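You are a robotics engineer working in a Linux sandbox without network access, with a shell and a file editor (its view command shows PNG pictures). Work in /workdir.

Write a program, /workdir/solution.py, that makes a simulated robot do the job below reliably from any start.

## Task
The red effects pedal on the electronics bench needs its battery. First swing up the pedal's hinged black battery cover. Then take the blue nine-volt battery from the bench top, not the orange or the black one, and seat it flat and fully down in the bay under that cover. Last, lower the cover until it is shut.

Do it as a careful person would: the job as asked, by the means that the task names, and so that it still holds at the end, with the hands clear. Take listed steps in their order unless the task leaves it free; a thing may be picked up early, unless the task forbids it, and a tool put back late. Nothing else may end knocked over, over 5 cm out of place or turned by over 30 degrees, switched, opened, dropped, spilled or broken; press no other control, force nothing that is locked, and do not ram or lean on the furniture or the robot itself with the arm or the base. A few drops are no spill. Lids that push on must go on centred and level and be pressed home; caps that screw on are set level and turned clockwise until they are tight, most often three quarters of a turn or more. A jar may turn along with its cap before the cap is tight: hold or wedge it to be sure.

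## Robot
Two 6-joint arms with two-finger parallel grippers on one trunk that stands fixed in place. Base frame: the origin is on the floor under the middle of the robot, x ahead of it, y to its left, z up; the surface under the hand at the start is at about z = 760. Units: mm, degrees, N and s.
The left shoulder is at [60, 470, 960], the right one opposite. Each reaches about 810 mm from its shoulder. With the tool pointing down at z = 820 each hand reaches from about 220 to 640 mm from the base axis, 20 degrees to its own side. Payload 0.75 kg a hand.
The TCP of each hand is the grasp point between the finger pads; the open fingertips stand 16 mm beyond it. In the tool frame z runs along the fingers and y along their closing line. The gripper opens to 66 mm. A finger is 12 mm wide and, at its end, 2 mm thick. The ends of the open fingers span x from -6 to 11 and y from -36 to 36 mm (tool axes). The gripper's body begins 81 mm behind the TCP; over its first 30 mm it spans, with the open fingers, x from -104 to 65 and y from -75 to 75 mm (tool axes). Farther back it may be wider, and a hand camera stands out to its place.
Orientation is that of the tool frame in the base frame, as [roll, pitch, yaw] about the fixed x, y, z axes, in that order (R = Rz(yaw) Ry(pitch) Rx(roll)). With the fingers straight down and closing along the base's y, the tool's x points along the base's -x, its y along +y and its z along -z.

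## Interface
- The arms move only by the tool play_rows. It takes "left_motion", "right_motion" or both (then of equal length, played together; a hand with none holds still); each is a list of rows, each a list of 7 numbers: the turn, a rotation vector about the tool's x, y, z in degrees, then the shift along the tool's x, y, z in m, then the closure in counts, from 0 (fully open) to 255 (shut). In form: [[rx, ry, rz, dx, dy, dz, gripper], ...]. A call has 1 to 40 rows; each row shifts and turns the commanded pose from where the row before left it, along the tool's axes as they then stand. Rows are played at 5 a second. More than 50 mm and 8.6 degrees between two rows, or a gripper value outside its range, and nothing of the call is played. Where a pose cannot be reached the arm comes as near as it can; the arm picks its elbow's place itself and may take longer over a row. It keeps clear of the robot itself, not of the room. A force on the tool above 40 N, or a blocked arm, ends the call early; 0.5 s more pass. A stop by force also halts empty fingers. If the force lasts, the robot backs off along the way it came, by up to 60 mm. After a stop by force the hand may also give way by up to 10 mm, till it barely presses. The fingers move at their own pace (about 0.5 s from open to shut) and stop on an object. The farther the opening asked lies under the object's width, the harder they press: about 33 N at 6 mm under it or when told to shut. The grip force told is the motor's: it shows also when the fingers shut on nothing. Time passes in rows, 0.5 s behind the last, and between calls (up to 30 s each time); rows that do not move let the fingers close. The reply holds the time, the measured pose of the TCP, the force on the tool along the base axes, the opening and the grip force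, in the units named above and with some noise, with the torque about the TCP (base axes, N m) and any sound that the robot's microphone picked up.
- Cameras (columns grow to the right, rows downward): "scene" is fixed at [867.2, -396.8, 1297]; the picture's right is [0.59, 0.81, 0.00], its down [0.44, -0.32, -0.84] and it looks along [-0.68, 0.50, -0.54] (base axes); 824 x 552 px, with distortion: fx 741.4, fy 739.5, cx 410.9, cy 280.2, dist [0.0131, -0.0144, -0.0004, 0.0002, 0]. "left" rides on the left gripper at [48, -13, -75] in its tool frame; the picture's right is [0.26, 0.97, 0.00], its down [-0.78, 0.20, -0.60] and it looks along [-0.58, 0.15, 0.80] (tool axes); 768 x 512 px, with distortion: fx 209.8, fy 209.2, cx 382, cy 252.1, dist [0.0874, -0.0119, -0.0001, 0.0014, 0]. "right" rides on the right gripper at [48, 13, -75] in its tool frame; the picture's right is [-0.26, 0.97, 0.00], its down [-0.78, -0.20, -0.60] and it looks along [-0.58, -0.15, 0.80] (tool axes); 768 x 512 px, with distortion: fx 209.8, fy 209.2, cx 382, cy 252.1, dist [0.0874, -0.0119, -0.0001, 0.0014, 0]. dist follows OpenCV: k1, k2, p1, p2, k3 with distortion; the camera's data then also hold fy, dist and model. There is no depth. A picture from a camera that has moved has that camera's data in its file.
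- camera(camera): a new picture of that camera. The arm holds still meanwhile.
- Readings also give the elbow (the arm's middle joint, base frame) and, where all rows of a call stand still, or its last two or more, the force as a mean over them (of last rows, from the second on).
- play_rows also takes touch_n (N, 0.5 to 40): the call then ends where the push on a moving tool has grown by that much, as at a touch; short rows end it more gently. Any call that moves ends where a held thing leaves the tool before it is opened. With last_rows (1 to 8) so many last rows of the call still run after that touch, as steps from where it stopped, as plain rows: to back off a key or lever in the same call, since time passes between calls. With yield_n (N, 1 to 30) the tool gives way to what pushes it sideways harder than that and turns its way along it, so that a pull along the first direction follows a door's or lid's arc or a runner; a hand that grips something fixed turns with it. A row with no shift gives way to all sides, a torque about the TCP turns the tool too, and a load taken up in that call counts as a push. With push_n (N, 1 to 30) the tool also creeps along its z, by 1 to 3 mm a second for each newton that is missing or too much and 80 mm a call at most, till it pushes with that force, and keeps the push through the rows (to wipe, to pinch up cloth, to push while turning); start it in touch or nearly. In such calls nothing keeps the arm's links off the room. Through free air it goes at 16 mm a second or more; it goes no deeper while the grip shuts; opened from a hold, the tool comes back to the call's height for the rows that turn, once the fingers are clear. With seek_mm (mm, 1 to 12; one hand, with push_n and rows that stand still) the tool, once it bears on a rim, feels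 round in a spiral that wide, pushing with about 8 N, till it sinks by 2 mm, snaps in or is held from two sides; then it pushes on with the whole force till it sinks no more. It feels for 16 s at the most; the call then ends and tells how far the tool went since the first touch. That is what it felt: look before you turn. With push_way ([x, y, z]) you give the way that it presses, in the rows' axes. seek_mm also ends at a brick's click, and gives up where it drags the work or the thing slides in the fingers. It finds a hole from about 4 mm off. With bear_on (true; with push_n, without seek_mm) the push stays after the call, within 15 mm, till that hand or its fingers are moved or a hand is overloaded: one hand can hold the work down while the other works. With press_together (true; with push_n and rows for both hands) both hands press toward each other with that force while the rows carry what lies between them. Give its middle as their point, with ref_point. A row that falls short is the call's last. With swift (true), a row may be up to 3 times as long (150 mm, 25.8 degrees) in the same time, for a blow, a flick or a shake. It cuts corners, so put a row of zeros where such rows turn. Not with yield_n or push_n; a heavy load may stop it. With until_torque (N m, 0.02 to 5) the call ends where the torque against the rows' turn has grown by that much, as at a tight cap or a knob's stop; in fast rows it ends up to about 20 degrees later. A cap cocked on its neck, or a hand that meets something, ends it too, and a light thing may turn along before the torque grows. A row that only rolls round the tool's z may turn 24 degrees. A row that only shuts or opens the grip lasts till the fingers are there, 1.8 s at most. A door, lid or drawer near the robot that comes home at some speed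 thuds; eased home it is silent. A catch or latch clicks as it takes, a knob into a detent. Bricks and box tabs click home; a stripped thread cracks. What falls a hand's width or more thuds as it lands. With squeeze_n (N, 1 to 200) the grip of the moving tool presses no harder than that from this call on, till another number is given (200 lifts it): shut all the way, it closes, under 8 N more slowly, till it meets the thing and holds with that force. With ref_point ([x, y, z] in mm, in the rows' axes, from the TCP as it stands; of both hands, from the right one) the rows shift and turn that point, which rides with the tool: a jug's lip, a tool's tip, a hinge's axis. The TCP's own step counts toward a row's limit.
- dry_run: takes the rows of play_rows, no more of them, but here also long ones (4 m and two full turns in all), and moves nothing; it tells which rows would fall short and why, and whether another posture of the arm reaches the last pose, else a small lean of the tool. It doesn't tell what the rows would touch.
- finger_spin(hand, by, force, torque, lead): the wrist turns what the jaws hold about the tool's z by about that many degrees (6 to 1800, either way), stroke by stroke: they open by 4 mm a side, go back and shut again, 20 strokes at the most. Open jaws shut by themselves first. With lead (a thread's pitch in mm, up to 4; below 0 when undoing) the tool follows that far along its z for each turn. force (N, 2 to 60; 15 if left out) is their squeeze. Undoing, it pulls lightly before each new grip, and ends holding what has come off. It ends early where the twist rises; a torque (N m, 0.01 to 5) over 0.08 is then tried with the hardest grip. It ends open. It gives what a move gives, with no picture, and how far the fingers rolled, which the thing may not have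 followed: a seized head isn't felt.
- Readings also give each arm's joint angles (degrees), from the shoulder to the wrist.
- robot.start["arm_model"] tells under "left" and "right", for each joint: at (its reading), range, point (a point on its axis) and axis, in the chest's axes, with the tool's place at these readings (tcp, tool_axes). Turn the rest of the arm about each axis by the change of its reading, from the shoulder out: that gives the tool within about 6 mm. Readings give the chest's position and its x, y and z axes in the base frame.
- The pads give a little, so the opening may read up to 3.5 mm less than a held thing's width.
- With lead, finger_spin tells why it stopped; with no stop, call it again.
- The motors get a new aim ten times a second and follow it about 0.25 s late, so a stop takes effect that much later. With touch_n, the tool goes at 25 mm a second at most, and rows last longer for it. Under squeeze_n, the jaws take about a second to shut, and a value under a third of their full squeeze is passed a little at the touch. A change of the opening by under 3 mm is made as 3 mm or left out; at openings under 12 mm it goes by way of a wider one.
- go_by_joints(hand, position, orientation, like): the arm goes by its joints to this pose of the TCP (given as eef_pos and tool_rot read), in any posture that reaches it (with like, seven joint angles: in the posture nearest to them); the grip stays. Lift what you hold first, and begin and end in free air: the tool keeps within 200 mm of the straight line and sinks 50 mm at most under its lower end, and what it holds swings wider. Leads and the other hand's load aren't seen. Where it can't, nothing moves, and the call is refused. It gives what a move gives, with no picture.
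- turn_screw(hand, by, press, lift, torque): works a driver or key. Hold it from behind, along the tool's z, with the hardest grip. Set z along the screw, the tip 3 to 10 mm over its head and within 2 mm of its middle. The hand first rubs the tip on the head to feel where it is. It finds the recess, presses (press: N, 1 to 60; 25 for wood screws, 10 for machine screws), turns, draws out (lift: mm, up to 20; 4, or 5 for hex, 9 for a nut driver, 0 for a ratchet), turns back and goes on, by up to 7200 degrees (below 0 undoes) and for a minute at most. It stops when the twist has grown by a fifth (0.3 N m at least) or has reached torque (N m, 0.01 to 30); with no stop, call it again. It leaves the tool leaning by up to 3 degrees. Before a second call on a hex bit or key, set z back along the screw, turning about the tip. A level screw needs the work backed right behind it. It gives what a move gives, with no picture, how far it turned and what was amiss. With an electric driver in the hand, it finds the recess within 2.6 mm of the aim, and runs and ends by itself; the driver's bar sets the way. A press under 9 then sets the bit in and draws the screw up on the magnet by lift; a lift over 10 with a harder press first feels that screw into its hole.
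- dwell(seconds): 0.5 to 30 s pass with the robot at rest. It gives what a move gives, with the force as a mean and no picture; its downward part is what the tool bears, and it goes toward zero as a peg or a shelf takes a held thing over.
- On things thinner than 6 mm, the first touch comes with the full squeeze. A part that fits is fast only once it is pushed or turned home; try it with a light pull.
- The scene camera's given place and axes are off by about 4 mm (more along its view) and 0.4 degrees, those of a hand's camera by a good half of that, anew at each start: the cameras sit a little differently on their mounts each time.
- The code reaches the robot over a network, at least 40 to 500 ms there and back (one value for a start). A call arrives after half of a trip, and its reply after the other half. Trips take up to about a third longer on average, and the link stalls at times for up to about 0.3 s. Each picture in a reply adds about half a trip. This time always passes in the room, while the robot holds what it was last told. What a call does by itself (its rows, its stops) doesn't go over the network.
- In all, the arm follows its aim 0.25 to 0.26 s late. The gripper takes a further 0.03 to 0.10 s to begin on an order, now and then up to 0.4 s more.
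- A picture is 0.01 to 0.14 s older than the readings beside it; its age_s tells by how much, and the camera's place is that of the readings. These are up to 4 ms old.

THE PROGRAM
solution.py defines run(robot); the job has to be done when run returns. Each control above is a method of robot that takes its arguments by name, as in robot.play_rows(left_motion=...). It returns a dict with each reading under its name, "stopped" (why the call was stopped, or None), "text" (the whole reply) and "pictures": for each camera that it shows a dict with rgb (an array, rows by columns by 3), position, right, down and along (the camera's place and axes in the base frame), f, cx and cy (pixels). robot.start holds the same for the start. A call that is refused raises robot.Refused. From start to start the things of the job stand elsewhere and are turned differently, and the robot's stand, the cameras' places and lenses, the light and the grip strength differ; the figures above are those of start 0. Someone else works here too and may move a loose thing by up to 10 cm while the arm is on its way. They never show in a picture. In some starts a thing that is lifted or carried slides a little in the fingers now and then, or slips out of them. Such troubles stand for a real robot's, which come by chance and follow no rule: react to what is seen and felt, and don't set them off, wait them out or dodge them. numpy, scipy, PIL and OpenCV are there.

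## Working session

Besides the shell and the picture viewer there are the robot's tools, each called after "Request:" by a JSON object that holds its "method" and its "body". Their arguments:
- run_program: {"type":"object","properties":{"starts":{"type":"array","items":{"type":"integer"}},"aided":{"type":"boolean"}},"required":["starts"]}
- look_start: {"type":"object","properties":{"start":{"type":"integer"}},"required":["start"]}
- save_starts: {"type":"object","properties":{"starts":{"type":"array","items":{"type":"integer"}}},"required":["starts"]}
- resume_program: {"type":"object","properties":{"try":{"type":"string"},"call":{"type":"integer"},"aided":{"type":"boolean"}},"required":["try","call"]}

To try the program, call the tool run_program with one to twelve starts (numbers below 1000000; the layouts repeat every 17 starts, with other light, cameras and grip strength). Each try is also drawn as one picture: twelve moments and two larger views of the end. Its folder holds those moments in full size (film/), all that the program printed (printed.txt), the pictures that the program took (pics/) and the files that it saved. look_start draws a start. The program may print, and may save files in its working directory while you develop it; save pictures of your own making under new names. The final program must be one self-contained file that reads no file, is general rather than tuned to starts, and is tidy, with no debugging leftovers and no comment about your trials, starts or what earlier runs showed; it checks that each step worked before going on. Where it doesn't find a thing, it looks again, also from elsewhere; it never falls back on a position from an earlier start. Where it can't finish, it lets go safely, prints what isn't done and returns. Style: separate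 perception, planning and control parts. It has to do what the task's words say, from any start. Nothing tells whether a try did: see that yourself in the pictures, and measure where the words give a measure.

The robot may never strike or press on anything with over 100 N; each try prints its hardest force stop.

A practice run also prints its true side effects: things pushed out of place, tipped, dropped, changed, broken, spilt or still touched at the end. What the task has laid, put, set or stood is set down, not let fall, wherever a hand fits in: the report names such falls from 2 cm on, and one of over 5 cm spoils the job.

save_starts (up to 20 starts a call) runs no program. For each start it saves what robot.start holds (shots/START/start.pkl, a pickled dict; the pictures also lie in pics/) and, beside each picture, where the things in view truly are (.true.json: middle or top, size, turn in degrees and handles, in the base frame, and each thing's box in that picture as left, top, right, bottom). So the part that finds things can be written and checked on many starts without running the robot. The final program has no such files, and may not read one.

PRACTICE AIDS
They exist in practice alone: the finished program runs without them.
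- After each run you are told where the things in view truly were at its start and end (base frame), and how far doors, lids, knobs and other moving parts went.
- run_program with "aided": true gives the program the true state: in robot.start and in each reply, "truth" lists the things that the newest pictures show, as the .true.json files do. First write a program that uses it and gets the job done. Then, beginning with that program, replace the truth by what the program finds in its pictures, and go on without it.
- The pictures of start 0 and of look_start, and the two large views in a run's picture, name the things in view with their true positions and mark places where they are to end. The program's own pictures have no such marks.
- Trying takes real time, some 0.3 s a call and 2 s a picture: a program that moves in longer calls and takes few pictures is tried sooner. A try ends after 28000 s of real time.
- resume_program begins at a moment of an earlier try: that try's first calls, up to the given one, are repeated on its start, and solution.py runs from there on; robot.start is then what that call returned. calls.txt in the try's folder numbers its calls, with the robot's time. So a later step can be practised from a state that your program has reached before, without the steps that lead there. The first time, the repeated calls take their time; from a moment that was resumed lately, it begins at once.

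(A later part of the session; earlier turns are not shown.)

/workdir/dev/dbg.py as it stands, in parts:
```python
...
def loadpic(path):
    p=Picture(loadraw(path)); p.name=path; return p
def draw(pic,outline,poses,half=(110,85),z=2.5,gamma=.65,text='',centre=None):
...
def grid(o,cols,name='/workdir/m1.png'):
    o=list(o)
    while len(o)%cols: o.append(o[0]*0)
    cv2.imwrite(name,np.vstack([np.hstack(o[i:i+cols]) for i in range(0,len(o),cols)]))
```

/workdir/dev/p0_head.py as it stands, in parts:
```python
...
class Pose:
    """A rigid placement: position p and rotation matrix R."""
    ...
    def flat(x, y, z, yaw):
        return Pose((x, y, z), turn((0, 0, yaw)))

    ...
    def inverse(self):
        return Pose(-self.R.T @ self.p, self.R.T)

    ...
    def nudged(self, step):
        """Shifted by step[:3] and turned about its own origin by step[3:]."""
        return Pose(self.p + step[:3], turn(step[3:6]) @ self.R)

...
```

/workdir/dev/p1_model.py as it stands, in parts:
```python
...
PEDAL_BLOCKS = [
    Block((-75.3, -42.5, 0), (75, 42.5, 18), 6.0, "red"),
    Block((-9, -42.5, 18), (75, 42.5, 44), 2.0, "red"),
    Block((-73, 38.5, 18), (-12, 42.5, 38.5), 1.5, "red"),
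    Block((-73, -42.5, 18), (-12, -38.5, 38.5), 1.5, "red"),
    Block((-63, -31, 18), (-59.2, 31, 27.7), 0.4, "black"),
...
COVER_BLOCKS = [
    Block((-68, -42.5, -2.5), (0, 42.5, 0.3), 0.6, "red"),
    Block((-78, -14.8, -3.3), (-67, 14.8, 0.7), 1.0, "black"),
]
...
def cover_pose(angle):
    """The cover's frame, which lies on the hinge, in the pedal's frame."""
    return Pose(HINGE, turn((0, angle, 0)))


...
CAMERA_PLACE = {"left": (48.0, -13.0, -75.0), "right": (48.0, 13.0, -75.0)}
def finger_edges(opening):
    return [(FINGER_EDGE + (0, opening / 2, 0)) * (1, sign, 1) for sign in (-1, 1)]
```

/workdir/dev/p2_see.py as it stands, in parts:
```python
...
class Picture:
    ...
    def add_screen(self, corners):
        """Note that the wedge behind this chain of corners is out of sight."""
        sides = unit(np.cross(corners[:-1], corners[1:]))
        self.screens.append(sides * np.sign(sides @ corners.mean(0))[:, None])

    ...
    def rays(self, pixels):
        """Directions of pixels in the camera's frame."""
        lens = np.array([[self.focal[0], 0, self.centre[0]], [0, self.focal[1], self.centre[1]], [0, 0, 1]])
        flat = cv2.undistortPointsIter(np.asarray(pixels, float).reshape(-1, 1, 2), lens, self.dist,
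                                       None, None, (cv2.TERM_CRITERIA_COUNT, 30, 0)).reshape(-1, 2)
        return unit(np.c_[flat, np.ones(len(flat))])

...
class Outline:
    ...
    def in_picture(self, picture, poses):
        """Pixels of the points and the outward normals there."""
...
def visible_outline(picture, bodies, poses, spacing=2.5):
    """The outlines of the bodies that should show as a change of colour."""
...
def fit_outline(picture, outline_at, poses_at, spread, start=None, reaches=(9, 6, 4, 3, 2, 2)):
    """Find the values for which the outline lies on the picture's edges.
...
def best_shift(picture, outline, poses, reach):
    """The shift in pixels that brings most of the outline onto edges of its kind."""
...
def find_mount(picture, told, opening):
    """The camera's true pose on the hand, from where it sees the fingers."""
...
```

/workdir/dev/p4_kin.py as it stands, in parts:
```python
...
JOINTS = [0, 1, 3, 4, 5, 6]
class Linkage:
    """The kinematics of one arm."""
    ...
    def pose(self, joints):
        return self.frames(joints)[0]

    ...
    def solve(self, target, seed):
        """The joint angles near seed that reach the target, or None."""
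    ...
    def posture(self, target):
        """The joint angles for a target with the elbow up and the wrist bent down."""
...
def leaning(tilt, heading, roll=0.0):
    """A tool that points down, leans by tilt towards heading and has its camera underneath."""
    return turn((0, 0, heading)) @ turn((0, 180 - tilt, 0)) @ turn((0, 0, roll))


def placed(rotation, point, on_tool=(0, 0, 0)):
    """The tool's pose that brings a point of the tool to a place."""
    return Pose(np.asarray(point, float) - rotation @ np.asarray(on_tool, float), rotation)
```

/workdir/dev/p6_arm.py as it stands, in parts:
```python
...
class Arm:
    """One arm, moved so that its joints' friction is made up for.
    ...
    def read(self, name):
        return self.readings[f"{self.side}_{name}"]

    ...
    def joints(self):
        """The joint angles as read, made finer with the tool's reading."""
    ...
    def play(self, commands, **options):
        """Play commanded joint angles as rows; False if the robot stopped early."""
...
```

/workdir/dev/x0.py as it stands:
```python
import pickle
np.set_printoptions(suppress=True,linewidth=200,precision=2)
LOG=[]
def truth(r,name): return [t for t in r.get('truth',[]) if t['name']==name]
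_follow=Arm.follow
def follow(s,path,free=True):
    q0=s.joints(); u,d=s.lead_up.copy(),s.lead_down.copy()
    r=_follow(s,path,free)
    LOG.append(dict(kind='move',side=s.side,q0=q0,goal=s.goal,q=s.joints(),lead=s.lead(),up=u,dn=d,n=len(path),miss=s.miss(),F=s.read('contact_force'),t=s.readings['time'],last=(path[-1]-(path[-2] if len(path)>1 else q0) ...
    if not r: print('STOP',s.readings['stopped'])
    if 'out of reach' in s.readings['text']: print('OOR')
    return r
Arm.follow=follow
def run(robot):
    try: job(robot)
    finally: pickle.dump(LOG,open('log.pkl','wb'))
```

```bash
cd /workdir/dev; cat > an9.py <<'E'
for f in ('p0_head','p1_model','p2_see','p4_kin','dbg'): exec(open(f+'.py').read())
def rd(st,side): return Pose(st[side+'_eef_pos'],Rotation.from_euler('xyz',st[side+'_tool_rot'],degrees=True).as_matrix())
o=[];DATA=[]
B=[PEDAL_BLOCKS,COVER_BLOCKS]
for run in sys.argv[1:]:
    L=pickle.load(open(f'../runs/{run}/log.pkl','rb')); st=L[0]['start']; M={};K={}
    for side in ('left','right'):
        pic=loadpic(f'../runs/{run}/pics/000_{side}'); told=rd(st,side).inverse()@pic.pose
        M[side],ag=find_mount(pic,Pose(CAMERA_PLACE[side],told.R),66); K[side]=Linkage(st,side); print(run,side,M[side].p,ag)
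    names=sorted(p[:-4] for p in glob.glob(f'../runs/{run}/pics/*.png') if '000_' not in p)
    for l,n in zip([l for l in L if l['kind']=='pic'],names):
        side=l['side']; pic=loadpic(n); T=Pose(*l['pose'])
        for c in finger_edges(l['opening']): pic.add_screen(M[side].inverse()(c))
        tp=[t for t in l['truth'] if t['name']=='overdrive pedal']; tb=[t['centre'][:2]+[t['yaw']] for t in l['truth'] if t['name']=='nine-volt battery']
        if not tp: print(l['tag'],tb); continue
        P=Pose.flat(*tp[0]['centre'][:2],760,tp[0]['yaw']+90)
        def poses(v): c=(T.nudged(v)@M[side]).inverse()@P; return [c,c@cover_pose(0)]
        oa=lambda Q:visible_outline(pic,B,Q); best=None
        ol=oa(poses(np.zeros(6)))
        if len(ol.body)<10: continue
        sh=best_shift(pic,ol,poses(np.zeros(6)),40); px=ol.in_picture(pic,poses(np.zeros(6)))[0].mean(0); r=pic.rays([px,px+sh]); d=np.linalg.norm(ol.placed(poses(np.zeros(6))).mean(0))
        for s0 in (np.zeros(6),np.r_[-(T@M[side]).R@(r[1]-r[0])*d,0,0,0]):
            f=fit_outline(pic,oa,poses,[8,8,8,4,4,4],start=s0,reaches=(12,9,6,4,3,2,2))
            if best is None or f.count>best.count: best=f
        f=best; dq=K[side].solve(T.nudged(f.values),l['q'])
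        print(side[0],l['tag'],P.p[:2],tb[:1],f.values.round(1),round(f.agreement,2),f.count,'dq',None if dq is None else (dq-l['q']).round(1),'q',l['q'].round(0))
        o.append(draw(pic,oa(poses(f.values)),poses(f.values),half=(140,100),z=1.1,text=run[4:]+side+l['tag']))
grid(o[:36],6)
E
python3 an9.py 007_start3 007_start5 007_start12
```

```text
007_start3 left [ 45.4  -12.95 -73.69] 0.98
007_start3 right [ 47.56  17.45 -78.46] 1.0
r a [570.   0.] [[440.0, 220.0, 146.0]] [-7.   7.5  4.   2.  -1.2  0.2] 0.99 243 dq [ 1.  -0.9  1.5 -1.7 -2.1  3. ] q [ 58.  40.  69. -31.  48.  59.]
r b [570.   0.] [[440.0, 220.0, 146.0]] [-7.7  8.2  2.3  1.9 -0.7  0.8] 0.9 235 dq [ 1.  -0.7  1.3 -1.3 -1.6  2.6] q [ 62.  49.  67. -52.  52.  91.]
r c [570.   0.] [[440.0, 220.0, 146.0]] [-8.6  8.3  1.4  2.1 -0.4  0.8] 0.83 228 dq [ 1.  -0.6  1.2 -1.2 -1.6  2.7] q [ 63.  50.  69. -54.  51.  95.]
r d [570.   0.] [[440.0, 220.0, 146.0]] [-0.   6.8  2.4  2.9 -0.3  1.1] 0.56 129 dq [-0.1 -0.5  0.8 -1.2 -2.6  2.6] q [ 60.  49.  68. -66.  51.  99.]
r e [575.   2.] [[440.0, 220.0, 146.0]] [-2.9 -1.7  0.1  0.  -0.2 -1.9] 1.0 179 dq [ 0.6 -1.1  2.2  2.8 -2.4 -1.7] q [ 33.  41.  82.  76.  30. -98.]
r f [575.   2.] [[440.0, 220.0, 146.0]] [-4.1  5.7  4.2  1.6 -1.4 -1. ] 0.82 196 dq [ 1.  -1.1  1.7 -1.4 -2.9  2.8] q [49. 39. 74.  1. 42. -1.]
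l a [575.   2.] [[440.0, 220.0, 146.0]] [-0.3  4.8  0.3  0.4  0.9 -0.7] 0.98 236 dq [-0.5 -0.8  0.9  1.4 -0.1 -2. ] q [ 58.  40.  69. -31.  48.  59.]
l b [575.   2.] [[440.0, 220.0, 146.0]] [ 0.3  6.9 -0.8  0.9  1.4 -0.3] 0.88 215 dq [-0.6 -0.8  1.1  1.7 -0.1 -2.2] q [ 62.  49.  68. -52.  52.  91.]
l c [575.   2.] [[440.0, 220.0, 146.0]] [-0.6  6.4 -1.   1.   1.4  0.2] 0.8 204 dq [-0.4 -0.6  0.7  1.7  0.4 -1.8] q [ 63.  50.  69. -54.  51.  95.]
l d [575.   2.] [[440.0, 220.0, 146.0]] [ 1.   7.6 -1.8  1.2  1.1  0.2] 0.97 224 dq [-0.6 -0.6  0.9  1.2  0.1 -1.7] q [ 60.  49.  68. -65.  51.  99.]
l e [577.  -2.] [[440.0, 220.0, 146.0]] [ 5.5  4.2  6.2 -1.3 -0.9 -0.2] 0.77 122 dq [-1.  -0.2  0.   2.5  1.  -3.1] q [ 33.  41.  81.  75.  31. -96.]
l f [577.  -2.] [[440.0, 220.0, 146.0]] [ 0.8  3.   2.2 -0.8  0.4 -1. ] 0.95 188 dq [-0.8 -0.7  0.9  2.3 -0.5 -3. ] q [49. 39. 74.  1. 42. -1.]
l bat0 [577.  -2.] [[440.0, 220.0, 146.0]] [-1.   1.4  1.3 -0.3 -0.3 -0.1] 1.0 64 dq [-0.2 -0.5  0.6  0.3 -0.4 -0.5] q [ 33.  17. 111.   1.  32.  -2.]
l bat1 [577.  -2.] [[430.0, 311.0, 142.0]] [-1.8  2.9  0.3 -0.6 -0.4 -0. ] 1.0 65 dq [-0.3 -0.7  1.2  0.8 -1.2 -1. ] q [ 33.  20. 113.   1.  28.  -2.]
007_start5 left [ 49.69 -16.61 -76.96] 0.97
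007_start5 right [ 49.17  12.16 -74.54] 0.97
r a [570.   0.] [[458.0, 15.0, -73.0]] [ 0.1  0.5  0.8 -1.2 -0.7 -0. ] 1.0 239 dq [ 0.4  0.5 -0.9 -1.2  1.3  0.2] q [ 58.  40.  69. -31.  48.  59.]
r b [570.   0.] [[458.0, 15.0, -73.0]] [ 0.9  0.7  1.7 -1.  -1.1  0.1] 0.85 216 dq [ 0.3  0.5 -0.8 -1.1  1.2 -0. ] q [ 62.  49.  67. -52.  52.  91.]
r c [570.   0.] [[458.0, 15.0, -73.0]] [ 1.   0.8  1.3 -0.7 -1.2 -0.1] 0.81 213 dq [ 0.3  0.5 -0.7 -1.3  1.   0.5] q [ 63.  50.  69. -54.  51.  95.]
r d [570.   0.] [[458.0, 15.0, -73.0]] [ 0.4  1.4  2.4 -0.9 -1.2 -0.3] 0.98 222 dq [ 0.4  0.6 -1.  -1.   1.4 -0. ] q [ 60.  49.  69. -66.  51.  99.]
r e [577.   7.] [[458.0, 15.0, -73.0]] [-3.7  2.5 -1.2 -0.1 -0.3  1. ] 0.95 172 dq [ 0.3  0.1  0.1  0.2  0.4 -1. ] q [ 33.  41.  82.  76.  31. -96.]
r f [577.   7.] [[458.0, 15.0, -73.0]] [-1.3  0.5 -1.  -1.2 -0.5  0. ] 0.96 192 dq [ 0.6  0.3 -0.5 -1.9  0.7  1.4] q [49. 39. 74.  1. 42. -1.]
r bat0 [577.   7.] [[458.0, 15.0, -73.0]] [-0.1  0.   0.  -1.  -0.6 -0.3] 0.99 228 dq [ 0.4  0.5 -1.  -1.2  1.1  0.7] q [ 55.  51.  50. -14.  64.  42.]
r bat1 [577.   7.] [[458.0, 15.0, -73.0]] [-0.1  0.5 -0.6 -1.2 -0.8 -0.4] 0.93 222 dq [ 0.5  0.8 -1.3 -1.5  1.4  0.9] q [ 55.  53.  51. -14.  60.  43.]
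r bat2 [577.   7.] [[458.0, 15.0, -73.0]] [-0.2  1.   0.3 -1.  -0.9 -0.5] 0.95 213 dq [ 0.5  0.6 -1.  -1.5  1.5  1. ] q [ 58.  45.  69. -34.  43.  61.]
l a [577.   7.] [[458.0, 15.0, -73.0]] [-0.4  2.2  0.5 -0.1  0.6  0.4] 1.0 245 dq [-0.2 -0.3  0.2  0.7  0.3 -0.2] q [ 58.  40.  69. -31.  48.  59.]
l b [577.   7.] [[458.0, 15.0, -73.0]] [ 0.1  3.5 -0.1 -0.1  0.7  0.7] 0.88 239 dq [-0.3 -0.3  0.3  0.9  0.2 -0.2] q [ 62.  49.  67. -53.  52.  92.]
l c [577.   7.] [[458.0, 15.0, -73.0]] [ 0.5  3.4 -0.5  0.3  0.6  0.9] 0.76 212 dq [-0.2 -0.  -0.2  0.9  0.8 -0.4] q [ 63.  50.  69. -54.  51.  95.]
l d [577.   7.] [[458.0, 15.0, -73.0]] [ 0.6  3.9 -0.6 -0.   0.4  0.9] 0.97 239 dq [-0.2 -0.2  0.2  0.6  0.4  0.1] q [ 60.  49.  69. -66.  51.  99.]
l e [584.   5.] [[430.0, 15.0, -83.0]] [ 3.1  1.2  3.8 -1.4 -0.2  0.6] 0.86 149 dq [-0.4 -0.1  0.3  3.   0.1 -2.3] q [ 33.  41.  81.  74.  30. -96.]
l f [584.   5.] [[430.0, 15.0, -83.0]] [ 0.8 -6.9  0.6  3.  -0.3  1. ] 0.8 216 dq [ 1.4  2.2 -4.8 -4.2  4.7  4.2] q [49. 39. 74.  1. 43. -2.]
l bat0 [584.   5.] [[430.0, 15.0, -83.0]] [ 0.3  0.3  1.5 -1.5  0.2  0.2] 0.97 171 dq [-0.4 -0.7  1.3  1.7 -1.4 -1.1] q [ 45.  44.  64.  11.  55. -33.]
l bat1 [584.   5.] [[430.0, 15.0, -83.0]] [ 0.8 -0.   2.1 -1.3  0.3  0.2] 0.96 184 dq [-0.4 -0.5  0.7  1.6 -0.8 -1. ] q [ 45.  46.  65.  12.  52. -34.]
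l bat2 [584.   5.] [[430.0, 15.0, -83.0]] [ 1.8  0.   2.3 -1.1  0.1  0.5] 0.89 179 dq [-0.3 -0.2  0.3  1.9 -0.5 -1.2] q [ 43.  38.  81.  32.  33. -53.]
007_start12 left [ 48.03 -11.6  -73.43] 0.99
007_start12 right [ 47.17  15.86 -74.16] 0.95
r a [ 570. -100.] [[427.0, 39.0, 42.0]] [-1.5 -5.4  1.1  1.8  1.9 -1.3] 0.99 238 dq [-1.  -1.   0.9  3.6 -0.7 -1.5] q [ 51.  25.  95. -35.  36.  60.]
r b [ 570. -100.] [[427.0, 39.0, 42.0]] [ -2.2 -10.   -3.    0.9   2.6  -1.9] 0.87 197 dq [-1.  -1.   1.   3.9 -0.7 -1.7] q [ 56.  35.  96. -64.  40. 104.]
r c [ 570. -100.] [[427.0, 39.0, 42.0]] [ -3.1 -10.5  -3.5   1.1   2.5  -2.2] 0.85 188 dq [-0.9 -1.   1.3  3.5 -0.8 -0.9] q [ 57.  37.  97. -68.  40. 109.]
r d [ 570. -100.] [[427.0, 39.0, 42.0]] [ -1.5 -13.   -4.5   0.5   2.7  -2.5] 0.97 229 dq [-1.  -0.8  0.9  4.2 -0.3 -1.8] q [ 54.  35.  96. -80.  42. 115.]
r e [ 570. -100.] [[427.0, 39.0, 42.0]] [ 11.5 -13.1   8.8   2.3  -1.   -3.3] 0.88 126 dq [-1.7 -0.8  1.2  5.1 -0.3 -3.5] q [  23.   34.   96.   83.   38. -112.]
r f [ 570. -100.] [[427.0, 39.0, 42.0]] [ 1.7 -3.2  5.9  2.5  0.2 -1.6] 0.92 186 dq [-1.  -1.2  1.4  3.4 -1.5 -1.5] q [ 40.  27.  96.   7.  33. -15.]
r bat0 [ 570. -100.] [[427.0, 39.0, 42.0]] [-0.2 -0.5  3.3  2.3  2.1 -0.3] 0.99 139 dq [-1.  -0.9  1.1  3.7 -1.  -1.6] q [56. 48. 56. -6. 57. 17.]
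r bat1 [ 570. -100.] [[427.0, 39.0, 42.0]] [ 0.2 -0.8  3.7  2.2  2.3 -0.5] 0.95 99 dq [-1.1 -0.8  0.9  3.9 -0.7 -1.8] q [56. 50. 57. -6. 53. 16.]
r bat2 [ 570. -100.] [[427.0, 39.0, 42.0]] [ 2.5 -4.6  4.   1.8  1.7 -1.3] 0.96 136 dq [-1.  -1.   1.1  3.6 -0.9 -1.5] q [ 57.  41.  77. -18.  29.  29.]
l e [ 570. -100.] [[427.0, 39.0, 42.0]] [ 7.4  6.3  5.1 -1.4  0.9  0.9] 0.78 124 dq [-1.1 -0.3  0.1  2.5  0.6 -1.2] q [ 42.  53.  58.  54.  28. -67.]
l bat0 [ 570. -100.] [[427.0, 39.0, 42.0]] [ 1.9  4.1  0.1 -1.1  1.4  1. ] 0.88 205 dq [-1.  -0.3  0.5  2.4 -0.1 -1.1] q [50. 35. 81. -1. 45.  2.]
l bat1 [ 570. -100.] [[427.0, 39.0, 42.0]] [ 2.2  4.3  0.9 -0.9  1.5  1.1] 0.95 226 dq [-1.  -0.3  0.4  2.3  0.2 -1. ] q [50. 37. 82. -0. 41.  2.]
l bat2 [ 570. -100.] [[427.0, 39.0, 42.0]] [ 4.4  7.4  0.6 -0.8  1.3  1.6] 0.95 210 dq [-1.2 -0.4  0.5  3.3  0.1 -2. ] q [50. 30. 97. -4. 18.  5.]
```

View /workdir/m1.png

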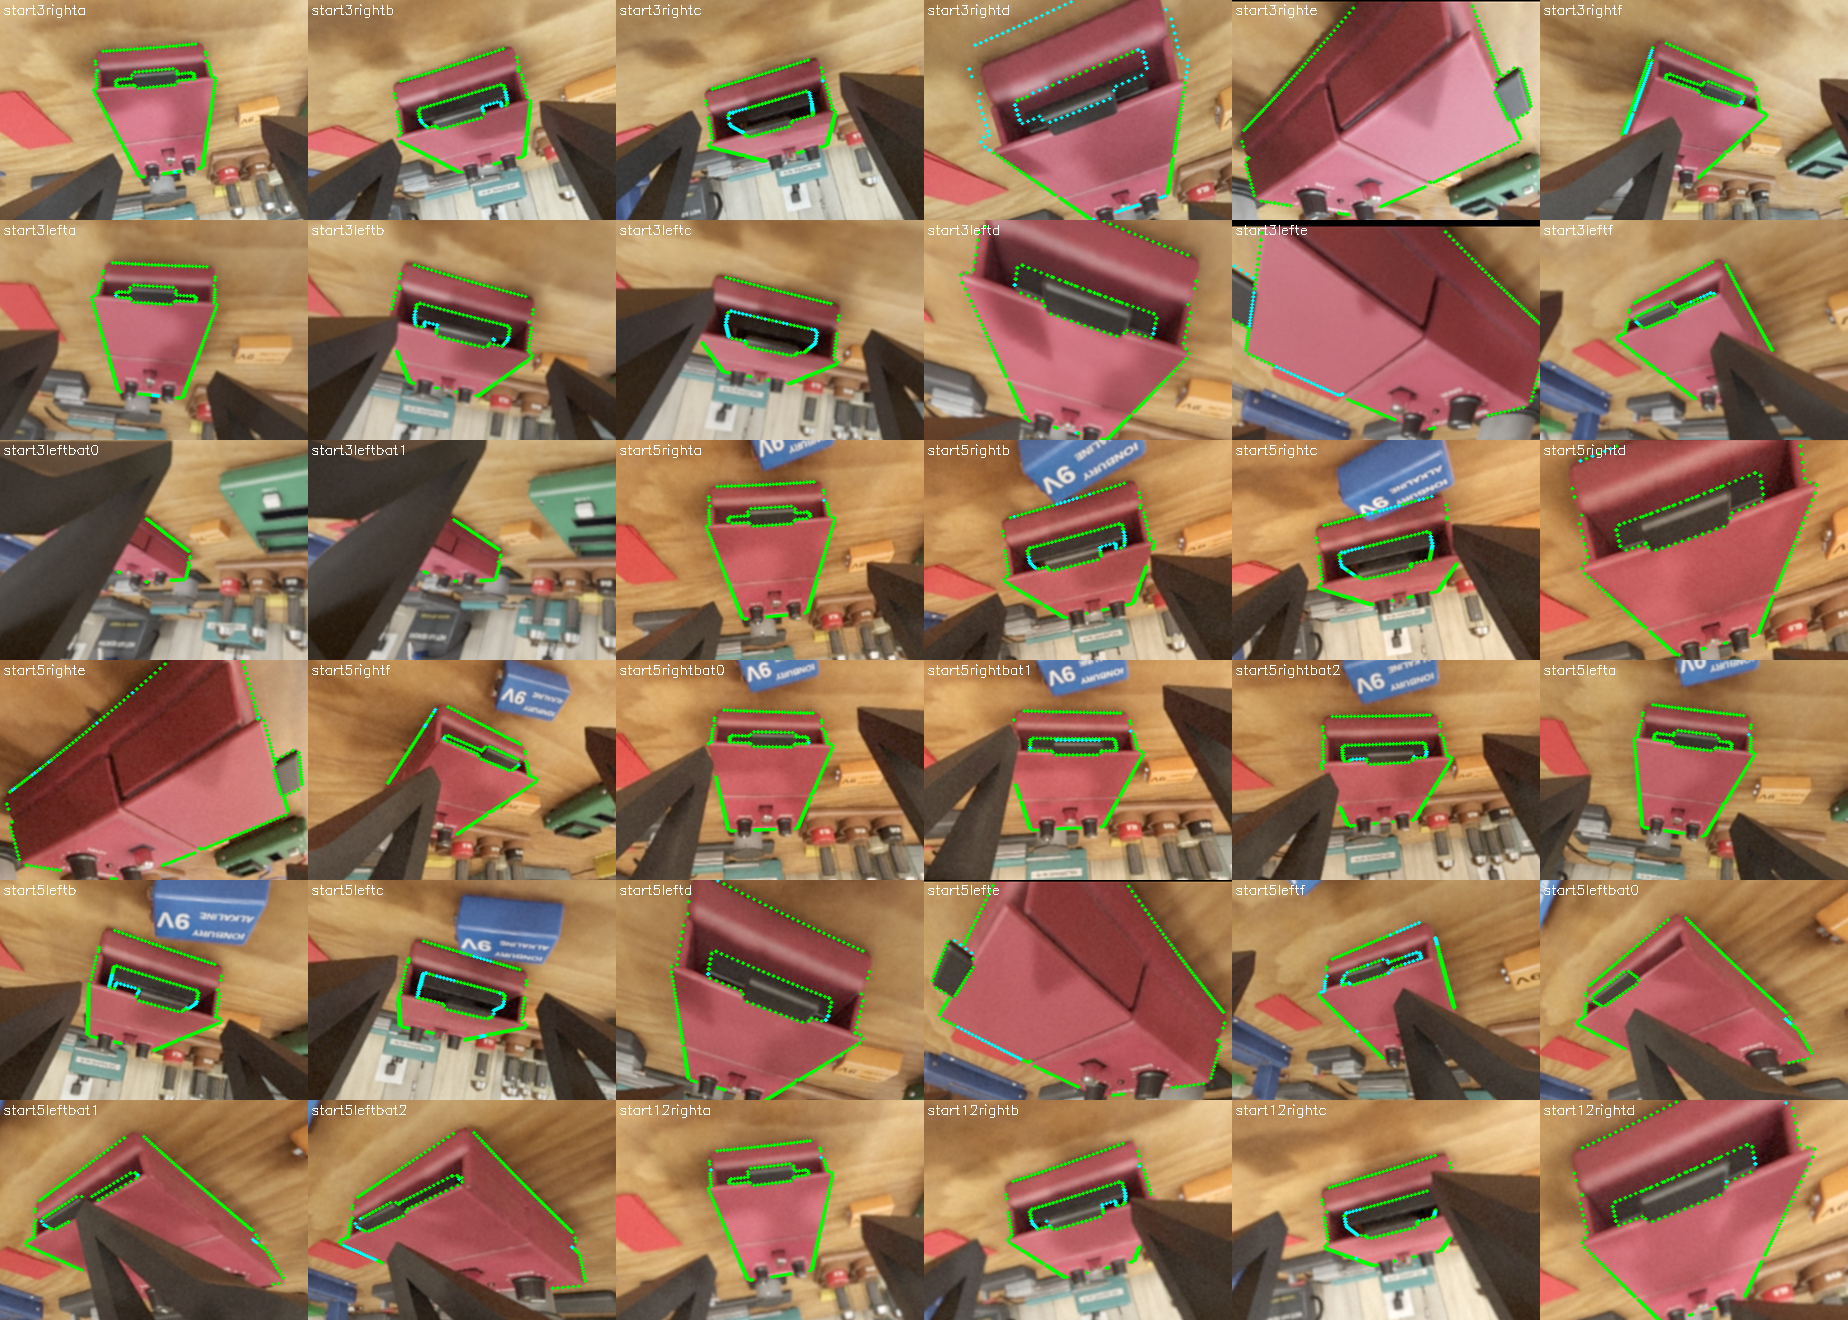

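```bash
cd /workdir/dev; cat > an10.py <<'E'
for f in ('p0_head','p1_model','p2_see','p4_kin','dbg','geo0'): exec(open(f+'.py').read())
L=pickle.load(open(f'../runs/007_start5/log.pkl','rb')); K=Linkage(L[0]['start'],'right')
q={l['tag']:l['q'] for l in L if l['kind']=='pic' and l['side']=='right'}
print('lowest fingertip on d->e',[round(K.pose(q['d']+(q['e']-q['d'])*t)([[5,33,16],[5,-33,16]])[:,2].min()) for t in np.linspace(0,1,9)])
for run in ('007_start5','007_start3'):
  L=pickle.load(open(f'../runs/{run}/log.pkl','rb')); s=''
  for l in L[1:]:
    if l['kind']=='move': s+=(' | ' if l['n']>1 else ' ')+f"{np.linalg.norm(l['miss'][:3]):.1f}"
  print(s)
L=pickle.load(open(f'../runs/007_start5/log.pkl','rb'))
for l in L[3:36]:
    if l['kind']=='move': print(l['n'],'ask',(l['goal']-l['q0']).round(2),'err',(l['q']-l['goal']).round(2),'lead',l['lead'].round(2))
E
python3 an10.py; ls ../runs/007_start5/pics/*.png | sed 's/.*\///' | tr '\n' ' '
```

```text
lowest fingertip on d->e [848, 806, 781, 772, 772, 780, 798, 825, 855]
 | 1.6 | 3.3 | 1.0 3.1 5.1 2.9 3.8 2.0 1.5 | 1.3 2.3 3.1 0.6 1.7 1.7 1.4 1.6 0.5 1.4 1.7 0.4 0.8 1.9 4.2 1.7 3.1 2.7 2.8 1.5 1.7 0.7 0.9 | 2.3 1.2 1.7 2.8 0.8 4.4 1.3 | 3.2 1.7 2.0 0.9 1.1 3.1 1.7 0.5 3.8 2.1 1.1 0.9 1.4 1.7 0.9 1.7 0.7 0.8 3.5 1.2 1.5 1.1 1.0 0.4 1.1 | 1.9 0.9 1.1 0.6 | 2.2 1.3 2.8 0.9 4.6 1.5 2.4 4.3 3.7 1.1 1.9 3.5 1.8 1.5 | 2.5 0.5 | 2.8 | 3.2 | 3.2 0.9 0.7 | 2.3 1.4 2.5 2.0 0.6 2.6 4.1 1.6 1.0 1.8 0.6 1.3 1.3 0.5 0.5 1.1 1.4 3.9 1.4 0.6 1.3 1.0 0.0 1.5 | 1.4 4.5 1.0 1.2 2.1 1.1 1.0 | 4.4 2.1 1.9 1.0 1.8 1.2 2.1 1.5 2.2 0.6 1.8 0.8 2.0 2.2 2.3 1.8 4.5 1.8 2.0 1.3 0.6 0.3 | 1.9 1.6 1.5 1.5 0.5 | 1.1 2.3 1.2 1.6 2.6 4.6 1.1 1.2 1.6 0.5 | 3.0 3.3 3.2 1.4 1.6 2.7 2.0 | 2.1 | 3.0
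 | 3.1 | 3.7 | 1.4 1.1 1.6 2.8 1.0 1.2 1.6 | 1.7 1.1 2.0 2.5 1.0 0.9 1.7 | 3.0 0.7 1.1 0.5 0.7 0.9 0.3 1.2 2.4 1.7 0.6 2.4 | 0.9 3.8 1.0 1.4 2.0 4.5 1.5 | 5.2 2.1 1.8 1.7 1.4 2.5 1.0 0.6 1.1 2.7 1.5 0.5 2.8 0.5 1.1 2.1 2.9 0.8 4.2 1.8 1.2 2.1 2.5 0.5 1.4 | 2.8 1.8 2.1 1.0 1.9 0.7 | 3.8 | 4.8 | 2.5 4.8 5.1 3.4 1.6 1.3 0.8 | 0.7 1.2 0.8 0.6 1.6 1.5 1.2 1.5 1.3 1.5 3.3 3.2 1.5 1.7 2.7 2.6 2.9 4.1 0.9 1.4 2.3 0.8 1.0 1.5 0.9 1.6 1.3 1.7 0.8 0.5 3.3 | 1.0 2.1 2.8 0.6 | 5.6 0.7 0.7 2.4 1.3 1.3 1.2 1.2 1.9 1.5 1.1 0.6 0.7 0.9 | 2.0 1.9 1.7 2.0 3.6 2.0 2.4 | 2.8 1.6 0.5 | 1.4 2.6 0.7 | 2.4 | 3.2
13 ask [ 17.98  48.07 -41.07 -31.62 -29.45  39.76] err [-0.1   0.   -0.13  0.24 -0.1  -0.28] lead [ 0.27  0.7  -0.32 -0.74 -0.39  0.78]
1 ask [ 0.1  -0.    0.13 -0.24  0.1   0.28] err [ 0.12  0.33 -0.21 -0.17  0.77  0.19] lead [ 0.16  0.37  0.65 -0.57 -0.47  0.6 ]
1 ask [-0.12 -0.33  0.21  0.17 -0.77 -0.19] err [ 0.12  0.34 -0.18  0.92  0.53  0.13] lead [-0.13 -1.19  0.83 -0.42 -0.91  0.46]
1 ask [-0.12 -0.34  0.18 -0.92 -0.53 -0.13] err [-0.03  0.31 -0.   -0.18 -0.21  0.22] lead [-0.1  -1.5   0.83 -0.39 -0.7   0.24]
1 ask [ 0.03 -0.31  0.    0.18  0.21 -0.22] err [ 0.03  0.32  0.16 -0.24 -0.25  0.3 ] lead [ 0.12 -1.81  0.67 -0.17 -0.22 -0.06]
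1 ask [-0.03 -0.32 -0.16  0.24  0.25 -0.3 ] err [ 0.04  0.26 -0.09 -0.21  0.02  0.15] lead [-0.14 -2.08 -0.24  0.03 -0.24 -0.24]
1 ask [-0.04 -0.26  0.09  0.21 -0.02 -0.15] err [-0.04 -0.04  0.18  0.13  0.05 -0.06] lead [-0.1  -2.04  0.65 -0.09 -0.29 -0.17]
9 ask [  4.07   9.36  -1.98 -20.98   3.65  32.13] err [-0.1  -0.09  0.17  0.08 -0.69  0.36] lead [ 0.22  0.79 -0.4  -0.47  0.44  0.42]
1 ask [ 0.1   0.09 -0.17 -0.08  0.69 -0.36] err [ 0.1   0.19  0.06 -0.16  0.25  0.18] lead [ 0.12  0.6  -0.46 -0.3   0.19 -0.41]
1 ask [-0.1  -0.19 -0.06  0.16 -0.25 -0.18] err [ 0.1   0.02 -0.15  0.03 -0.49 -0.45] lead [-0.2  -2.06 -0.31 -0.13 -0.21  0.04]
1 ask [-0.1  -0.02  0.15 -0.03  0.49  0.45] err [-0.01 -0.04 -0.07  0.15  0.15  0.26] lead [-0.19 -2.02  0.72 -0.28  0.04  0.17]
1 ask [ 0.96  1.23  2.02 -2.11 -1.36  3.6 ] err [-0.04  0.11  0.02  0.07  0.13 -0.41] lead [ 0.17  0.49  0.71 -0.53 -0.35  0.58]
1 ask [ 0.04 -0.11 -0.02 -0.07 -0.13  0.41] err [ 0.14  0.09  0.1  -0.13  0.03  0.17] lead [ 0.03 -2.15  0.61 -0.4  -0.38  0.4 ]
1 ask [-0.14 -0.09 -0.1   0.13 -0.03 -0.17] err [-0.02 -0.12 -0.02  0.03 -0.03  0.02] lead [-0.17 -2.03 -0.29 -0.15 -0.35  0.39]
1 ask [ 0.02  0.12  0.02 -0.03  0.03 -0.02] err [-0.02 -0.11 -0.02  0.04 -0.26  0.39] lead [-0.15  0.6  -0.27 -0.19 -0.09 -0.  ]
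1 ask [ 0.02  0.11  0.02 -0.04  0.26 -0.39] err [-0.04 -0.02 -0.01  0.16  0.08 -0.  ] lead [-0.11  0.62 -0.26 -0.35 -0.04 -0.41]
1 ask [-0.25  0.29 -0.53  0.   -0.12 -0.48] err [-0.03  0.06  0.09 -0.    0.04 -0.18] lead [-0.14  0.56 -0.38 -0.35 -0.42 -0.23]
1 ask [ 0.03 -0.06 -0.09  0.   -0.04  0.18] err [-0.03  0.08 -0.32  0.16 -0.11 -0.63] lead [ 0.06 -2.11 -0.06 -0.51 -0.31  0.4 ]
1 ask [ 0.03 -0.08  0.32 -0.16  0.11  0.63] err [-0.03  0.05 -0.08 -0.01 -0.04  0.26] lead [ 0.09 -2.15  0.79 -0.52 -0.    0.15]
1 ask [-0.12 -0.55  1.12 -0.36 -0.38  0.2 ] err [ 0.08  0.28 -0.41  0.08  0.37 -0.2 ] lead [-0.22 -2.43  1.2  -0.61 -0.79  0.35]
1 ask [-0.08 -0.6   0.42  0.14 -0.18 -0.14] err [-0.02 -0.25  0.61 -0.23 -0.17  0.28] lead [-0.2  -2.18  0.59  0.07 -0.61  0.07]
1 ask [ 0.02  0.25 -0.61  0.23  0.17 -0.28] err [-0.04  0.06  0.38  0.25  0.02  0.24] lead [-0.16  0.5  -0.45 -0.18 -0.02 -0.17]
1 ask [ 0.04 -0.06 -0.38 -0.25 -0.02 -0.24] err [-0.04 -0.1   0.09 -0.41  0.07 -0.04] lead [ 0.13 -2.08 -0.53 -0.2  -0.09 -0.13]
1 ask [ 0.04  0.1  -0.09  0.41 -0.07  0.04] err [ 0.16  0.27 -0.66 -0.08  0.17 -0.01] lead [-0.03  0.23  0.13 -0.09 -0.27 -0.11]
1 ask [-0.16 -0.27  0.66  0.08 -0.17  0.01] err [ 0.07  0.29 -0.74  0.4   0.1  -0.71] lead [-0.27 -2.37  1.33 -0.49 -0.71  0.59]
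1 ask [-0.07 -0.29  0.74 -0.4  -0.1   0.71] err [-0.08 -0.09  0.52  0.05 -0.32 -0.08] lead [-0.18 -2.28  0.8  -0.25 -0.39  0.23]
1 ask [ 0.08  0.09 -0.52 -0.05  0.32  0.08] err [-0.05 -0.12 -0.02  0.19  0.28 -0.16] lead [ 0.01  0.35  0.15 -0.43 -0.31  0.39]
1 ask [ 0.34  0.5  -0.31 -0.2  -0.11  0.4 ] err [-0.09 -0.16  0.13  0.28  0.2  -0.39] lead [ 0.1   0.51  0.02 -0.52 -0.59  0.62]
1 ask [ 0.09  0.16 -0.13 -0.28 -0.2   0.39] err [ 0.02 -0.1   0.08  0.09 -0.12  0.02] lead [ 0.08  0.61 -0.06 -0.61 -0.47  0.6 ]
1 ask [-0.02  0.1  -0.08 -0.09  0.12 -0.02] err [ 0.02 -0.03  0.1   0.   -0.28 -0.  ] lead [ 0.07  0.65 -0.17 -0.61 -0.02  0.6 ]
000_left.png 000_right.png 000_scene.png 012_right.png 018_right.png 025_right.png 053_right.png 064_right.png 093_right.png 103_right.png 112_right.png 115_right.png 122_left.png 129_left.png 137_left.png 161_left.png 171_left.png 196_left.png 205_left.png 209_left.png 218_left.png 221_scene.png 
```

```bash
cd /workdir/dev; cat > e7.py <<'E'
def job(robot):
    R=dict(robot.start); a=Arm(robot,'right',R)
    q0=a.joints(); q1=a.linkage.posture(Pose((480,-50,900),leaning(35,0))); n=12
    a.follow([q0+(q1-q0)*(i+1)/n for i in range(n)])
    c=a.joints()+np.array([0,-.6,.1,0,0,0])
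    def put(tag,c,k=1):
        a.play([c]*k); LOG.append(dict(tag=tag,c=c.copy(),q=a.joints(),raw=np.array(a.read('joint angles'))[JOINTS],p=a.read('eef_pos'),t=R['time']))
    for i in range(4): put('still',c)
    for j,d,m in ((4,.2,6),(2,.25,6),(1,.5,5),(0,.1,5)):
        for s in [1]*m+[-1]*2*m+[1]*m:
            c=c.copy(); c[j]+=s*d; put(f'j{j}',c)
    for i in range(8):
        c=c.copy(); c[1]+=2 if i%2==0 else -2; put('flip',c+[0,-1,0,0,0,0])
E
cat p0_head.py p1_model.py p2_see.py p4_kin.py p6_arm.py x0.py e7.py > ../solution.py
```

```text
(no output)
```

Request:
{"method": "run_program", "body": {"starts": [5]}}

```text
start 5: the program ran to its end; ended at 82 s after 101 calls; force stops 0; side effects: none; picture: runs/008_start5/film.png
truly, at the start (base frame, mm): overdrive battery cover middle [521.0, 0.0, 802.0], turned to -0.0 degrees (shut 0.0, open 100.0); nine-volt battery middle [458.0, 15.0, 768.0], turned -73.0 degrees; overdrive battery bay top [527.0, 0.0, 778.0], turned -90.0 degrees; battery tester load button middle [514.0, 210.0, 792.0], slid to -0.0 (shut 0.0, open 3.0); battery tester middle [550.0, 210.0, 779.0], turned -90.0 degrees; nine-volt battery middle [585.0, 110.0, 768.0], turned -82.0 degrees; overdrive footswitch middle [584.0, 0.0, 810.0], slid to -0.0 (shut 0.0, open 3.0); pick punch lever middle [555.0, -270.0, 903.0], turned to -0.0 degrees (shut 0.0, open 50.0); second red patch lead plug middle [510.0, 343.0, 766.0], turned -179.0 degrees; overdrive drive knob middle [616.0, 22.0, 813.0], turned to 67.5 degrees (shut 0.0, open 270.0); overdrive pedal middle [570.0, 0.0, 782.0], turned -90.0 degrees; overdrive level knob middle [616.0, -22.0, 813.0], turned to 135.0 degrees (shut 0.0, open 270.0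); second blue patch lead plug middle [580.0, 333.0, 766.0], turned -179.0 degrees; vacuum tube middle [706.0, 140.0, 821.0], turned -90.0 degrees; vacuum tube middle [706.0, 190.0, 821.0], turned -90.0 degrees; vacuum tube middle [706.0, 90.0, 821.0], turned -90.0 degrees
truly, at the end (base frame, mm): overdrive battery cover middle [521.0, 0.0, 802.0], turned to -0.0 degrees (shut 0.0, open 100.0); nine-volt battery middle [458.0, 15.0, 768.0], turned -73.0 degrees; overdrive battery bay top [527.0, 0.0, 778.0], turned -90.0 degrees; overdrive footswitch middle [584.0, 0.0, 810.0], slid to -0.0 (shut 0.0, open 3.0); overdrive level knob middle [616.0, -22.0, 813.0], turned to 135.0 degrees (shut 0.0, open 270.0); overdrive pedal middle [570.0, 0.0, 782.0], turned -90.0 degrees; overdrive drive knob middle [616.0, 22.0, 813.0], turned to 67.5 degrees (shut 0.0, open 270.0); celluloid strip middle [570.0, -135.0, 762.0], turned -84.0 degrees; celluloid strip middle [570.0, -135.0, 761.0], turned -90.0 degrees; pick punch lever middle [555.0, -270.0, 903.0], turned to -0.0 degrees (shut 0.0, open 50.0); nine-volt battery middle [585.0, 110.0, 768.0], turned -82.0 degrees; wired jack plug middle [710.0, -144.0, 796.0], turned -90.0 degrees; vacuum tube middle [706.0, 90.0, 821.0], turned -90.0 degrees; plug soldering jig middle [710.0, -150.0, 780.0], turned -90.0 degrees; battery tester load button middle [514.0, 210.0, 792.0], slid to -0.0 (shut 0.0, open 3.0); solder reel middle [727.0, -20.0, 786.0], turned -90.0 degrees
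truly, parts that move: overdrive battery cover turns from 0 (shut) to 100 (open) degrees: -0 at the start, -0 to -0 on the way, -0 at the end; battery tester load button slides from 0 (shut) to 3 (open) mm: -0 at the start, -0 to -0 on the way, -0 at the end; overdrive footswitch slides from 0 (shut) to 3 (open) mm: -0 at the start, -0 to -0 on the way, -0 at the end; pick punch lever turns from 0 (shut) to 50 (open) degrees: -0 at the start, -0 to -0 on the way, -0 at the end; overdrive drive knob turns from 0 (shut) to 270 (open) degrees: 67.5 at the start, 67.5 to 67.5 on the way, 67.5 at the end; overdrive level knob turns from 0 (shut) to 270 (open) degrees: 135 at the start, 135 to 135 on the way, 135 at the end
```

```bash
cd /workdir/dev; cat > t.py <<'E'
import pickle,numpy as np
np.set_printoptions(suppress=True,linewidth=200,precision=2,floatmode='fixed',sign=' ')
L=[l for l in pickle.load(open('../runs/008_start5/log.pkl','rb')) if 'c' in l]
c0=L[0]['c']
for l in L:
    j=int(l['tag'][1]) if l['tag'][0]=='j' else 1
    print(l['tag'],f"{l['c'][j]-c0[j]:5.2f}",(l['q']-c0),(l['raw']-c0)[[j]])
E
python3 t.py
```

```text
still  0.00 [-0.01  0.61 -0.11  0.24 -0.05 -0.04] [ 0.61]
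still  0.00 [-0.01  0.61 -0.11  0.28 -0.01 -0.00] [ 0.61]
still  0.00 [-0.01  0.60 -0.10  0.28 -0.01 -0.01] [ 0.61]
still  0.00 [-0.02  0.59 -0.08  0.28 -0.01 -0.01] [ 0.61]
j4  0.20 [-0.02  0.59 -0.08  0.28 -0.01 -0.01] [-0.04]
j4  0.40 [-0.03  0.56 -0.01  0.27 -0.07 -0.05] [-0.04]
j4  0.60 [-0.00  0.56 -0.18  0.34  0.99 -0.00] [ 0.96]
j4  0.80 [-0.01  0.55 -0.24  0.41  1.09 -0.06] [ 1.06]
j4  1.00 [-0.02  0.54 -0.22  0.40  1.06 -0.05] [ 1.06]
j4  1.20 [-0.02  0.53 -0.20  0.40  1.06 -0.06] [ 1.06]
j4  1.00 [-0.02  0.55 -0.22  0.38  1.11 -0.04] [ 1.06]
j4  0.80 [-0.03  0.55 -0.23  0.34  1.31 -0.03] [ 1.26]
j4  0.60 [-0.03  0.55 -0.21  0.49  0.89 -0.22] [ 0.86]
j4  0.40 [-0.04  0.55 -0.23  0.49  0.89 -0.22] [ 0.86]
j4  0.20 [-0.03  0.53 -0.24  0.50  0.56 -0.29] [ 0.56]
j4  0.00 [-0.04  0.52 -0.22  0.58  0.47 -0.35] [ 0.46]
j4 -0.20 [-0.04  0.54 -0.28  0.58  0.50 -0.36] [ 0.46]
j4 -0.40 [-0.01  0.53 -0.25  0.47 -0.32 -0.21] [-0.34]
j4 -0.60 [-0.01  0.52 -0.19  0.42 -0.45 -0.15] [-0.44]
j4 -0.80 [-0.01  0.52 -0.19  0.42 -0.45 -0.15] [-0.44]
j4 -1.00 [ 0.01  0.52 -0.21  0.43 -0.44 -0.15] [-0.44]
j4 -1.20 [-0.01  0.55 -0.27  0.50 -0.79 -0.31] [-0.74]
j4 -1.00 [-0.00  0.52 -0.24  0.55 -0.97 -0.33] [-0.94]
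j4 -0.80 [ 0.01  0.54 -0.26  0.47 -0.94 -0.29] [-0.94]
j4 -0.60 [ 0.01  0.51 -0.18  0.30 -0.67  0.09] [-0.64]
j4 -0.40 [ 0.01  0.51 -0.18  0.30 -0.67  0.09] [-0.64]
j4 -0.20 [ 0.00  0.52 -0.22  0.47 -0.10 -0.29] [-0.14]
j4  0.00 [ 0.00  0.50 -0.22  0.48 -0.09 -0.29] [-0.14]
j2  0.25 [ 0.00  0.51 -0.18  0.48 -0.10 -0.28] [-0.19]
j2  0.50 [-0.02  0.53  0.02  0.49 -0.04 -0.34] [ 0.01]
j2  0.75 [ 0.00  0.51  0.24  0.48 -0.05 -0.31] [ 0.31]
j2  1.00 [-0.02  0.50  0.47  0.50  0.06 -0.32] [ 0.51]
j2  1.25 [-0.03  0.50  0.84  0.51  0.04 -0.34] [ 0.81]
j2  1.50 [-0.01  0.52  0.97  0.29  0.01 -0.21] [ 1.01]
j2  1.25 [-0.01  0.53  0.97  0.28  0.04 -0.11] [ 1.01]
j2  1.00 [-0.02  0.48  1.00  0.29  0.34 -0.22] [ 1.01]
j2  0.75 [-0.02  0.49  0.94  0.36  0.31 -0.21] [ 0.91]
j2  0.50 [-0.00  0.47  0.60  0.53  0.36 -0.27] [ 0.61]
j2  0.25 [ 0.00  0.50  0.52  0.50  0.10 -0.06] [ 0.51]
j2  0.00 [-0.03  0.48  0.05  0.55  0.08 -0.14] [ 0.01]
j2 -0.25 [-0.02  0.50 -0.53  0.59  0.44 -0.33] [-0.49]
j2 -0.50 [-0.02  0.52 -0.63  0.60  0.47 -0.36] [-0.59]
j2 -0.75 [-0.02  0.49 -0.62  0.60  0.25 -0.14] [-0.59]
j2 -1.00 [-0.02  0.48 -0.70  0.57  0.27 -0.10] [-0.69]
j2 -1.25 [-0.01  0.52 -1.15  0.60  0.42 -0.12] [-1.09]
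j2 -1.50 [-0.01  0.49 -1.13  0.58  0.34 -0.03] [-1.09]
j2 -1.25 [-0.02  0.53 -1.23  0.49  0.27  0.07] [-1.19]
j2 -1.00 [-0.02  0.50 -1.18  0.37  0.04 -0.03] [-1.19]
j2 -0.75 [-0.02  0.51 -1.11  0.30  0.01 -0.03] [-1.09]
j2 -0.50 [-0.00  0.52 -0.97  0.25  0.22 -0.01] [-0.89]
j2 -0.25 [-0.01  0.52 -0.82  0.25  0.26 -0.02] [-0.79]
j2  0.00 [ 0.00  0.46 -0.28  0.22  0.07  0.21] [-0.29]
j1  0.50 [ 0.00  0.49 -0.19  0.14  0.08  0.26] [ 0.51]
j1  1.00 [ 0.00  0.59 -0.24  0.27  0.28  0.19] [ 0.61]
j1  1.50 [-0.01  0.91 -0.20  0.39 -0.05 -0.03] [ 0.91]
j1  2.00 [-0.00  1.66 -0.33  0.61  0.38 -0.22] [ 1.71]
j1  2.50 [-0.02  2.14 -0.35  0.64  0.35 -0.21] [ 2.11]
j1  2.00 [-0.03  2.17 -0.34  0.51  0.33 -0.21] [ 2.11]
j1  1.50 [-0.03  2.19 -0.41  0.52  0.37 -0.23] [ 2.21]
j1  1.00 [-0.03  2.18 -0.38  0.68  0.43 -0.31] [ 2.11]
j1  0.50 [-0.03  2.15 -0.38  0.62  0.44 -0.28] [ 2.11]
j1  0.00 [-0.05  2.11 -0.39  0.42  0.43 -0.04] [ 2.11]
j1 -0.50 [-0.04  1.86 -0.37  0.41  0.64 -0.22] [ 1.91]
j1 -1.00 [-0.05  0.91 -0.36  0.49  0.27 -0.36] [ 0.91]
j1 -1.50 [-0.06  0.54 -0.40  0.28  0.23 -0.18] [ 0.51]
j1 -2.00 [-0.05  0.03 -0.34  0.39  0.17 -0.13] [ 0.01]
j1 -2.50 [-0.06 -0.32 -0.32  0.25  0.10 -0.05] [-0.39]
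j1 -2.00 [-0.04 -0.34 -0.33  0.17  0.14  0.07] [-0.39]
j1 -1.50 [-0.05 -0.39 -0.27  0.28  0.08  0.02] [-0.39]
j1 -1.00 [-0.06 -0.41 -0.25  0.56  0.11 -0.01] [-0.39]
j1 -0.50 [-0.06 -0.42 -0.22  0.43  0.02  0.08] [-0.39]
j1  0.00 [-0.06 -0.40 -0.23  0.52  0.03  0.05] [-0.39]
j0  0.10 [-0.09 -0.35 -0.26  0.59  0.21 -0.02] [-0.09]
j0  0.20 [-0.06 -0.39 -0.15  0.58 -0.06 -0.03] [-0.09]
j0  0.30 [ 0.07 -0.38 -0.16  0.52  0.00  0.01] [ 0.01]
j0  0.40 [ 0.17 -0.31 -0.18  0.48 -0.05  0.07] [ 0.21]
j0  0.50 [ 0.18 -0.30 -0.14  0.48 -0.06  0.10] [ 0.21]
j0  0.40 [ 0.19 -0.29 -0.13  0.48 -0.07  0.11] [ 0.21]
j0  0.30 [ 0.18 -0.29 -0.14  0.48 -0.07  0.10] [ 0.21]
j0  0.20 [ 0.19 -0.28 -0.12  0.45 -0.05  0.13] [ 0.21]
j0  0.10 [ 0.09 -0.31 -0.04  0.50 -0.10  0.07] [ 0.11]
j0  0.00 [-0.08 -0.26 -0.02  0.48 -0.27  0.02] [-0.09]
j0 -0.10 [-0.26 -0.26  0.05  0.47 -0.36 -0.14] [-0.29]
j0 -0.20 [-0.28 -0.25  0.28  0.45 -0.45 -0.12] [-0.29]
j0 -0.30 [-0.29 -0.27  0.31  0.47 -0.19 -0.07] [-0.29]
j0 -0.40 [-0.31 -0.26  0.29  0.47 -0.17 -0.09] [-0.29]
j0 -0.50 [-0.50 -0.26  0.24  0.48 -0.12 -0.10] [-0.49]
j0 -0.40 [-0.50 -0.25  0.21  0.48 -0.11 -0.11] [-0.49]
j0 -0.30 [-0.50 -0.25  0.19  0.48 -0.11 -0.11] [-0.49]
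j0 -0.20 [-0.45 -0.24  0.17  0.49  0.02 -0.07] [-0.39]
j0 -0.10 [-0.43 -0.21  0.05  0.52  0.08 -0.45] [-0.39]
j0  0.00 [-0.33 -0.20  0.05  0.55  0.05 -0.45] [-0.29]
flip  1.00 [-0.22  0.40 -0.06  0.55  0.04 -0.14] [ 0.41]
flip -1.00 [-0.16  0.44 -0.10  0.51  0.24 -0.09] [ 0.41]
flip  1.00 [-0.15  0.38 -0.04  0.50  0.01 -0.08] [ 0.41]
flip -1.00 [-0.17  0.40 -0.03  0.49  0.27 -0.13] [ 0.41]
flip  1.00 [-0.15  0.39 -0.02  0.45 -0.00 -0.20] [ 0.41]
flip -1.00 [-0.15  0.36  0.03  0.42 -0.11 -0.18] [ 0.41]
flip  1.00 [-0.19  0.45  0.00  0.48 -0.14 -0.17] [ 0.51]
flip -1.00 [-0.18  0.47 -0.01  0.48 -0.11 -0.11] [ 0.51]
```

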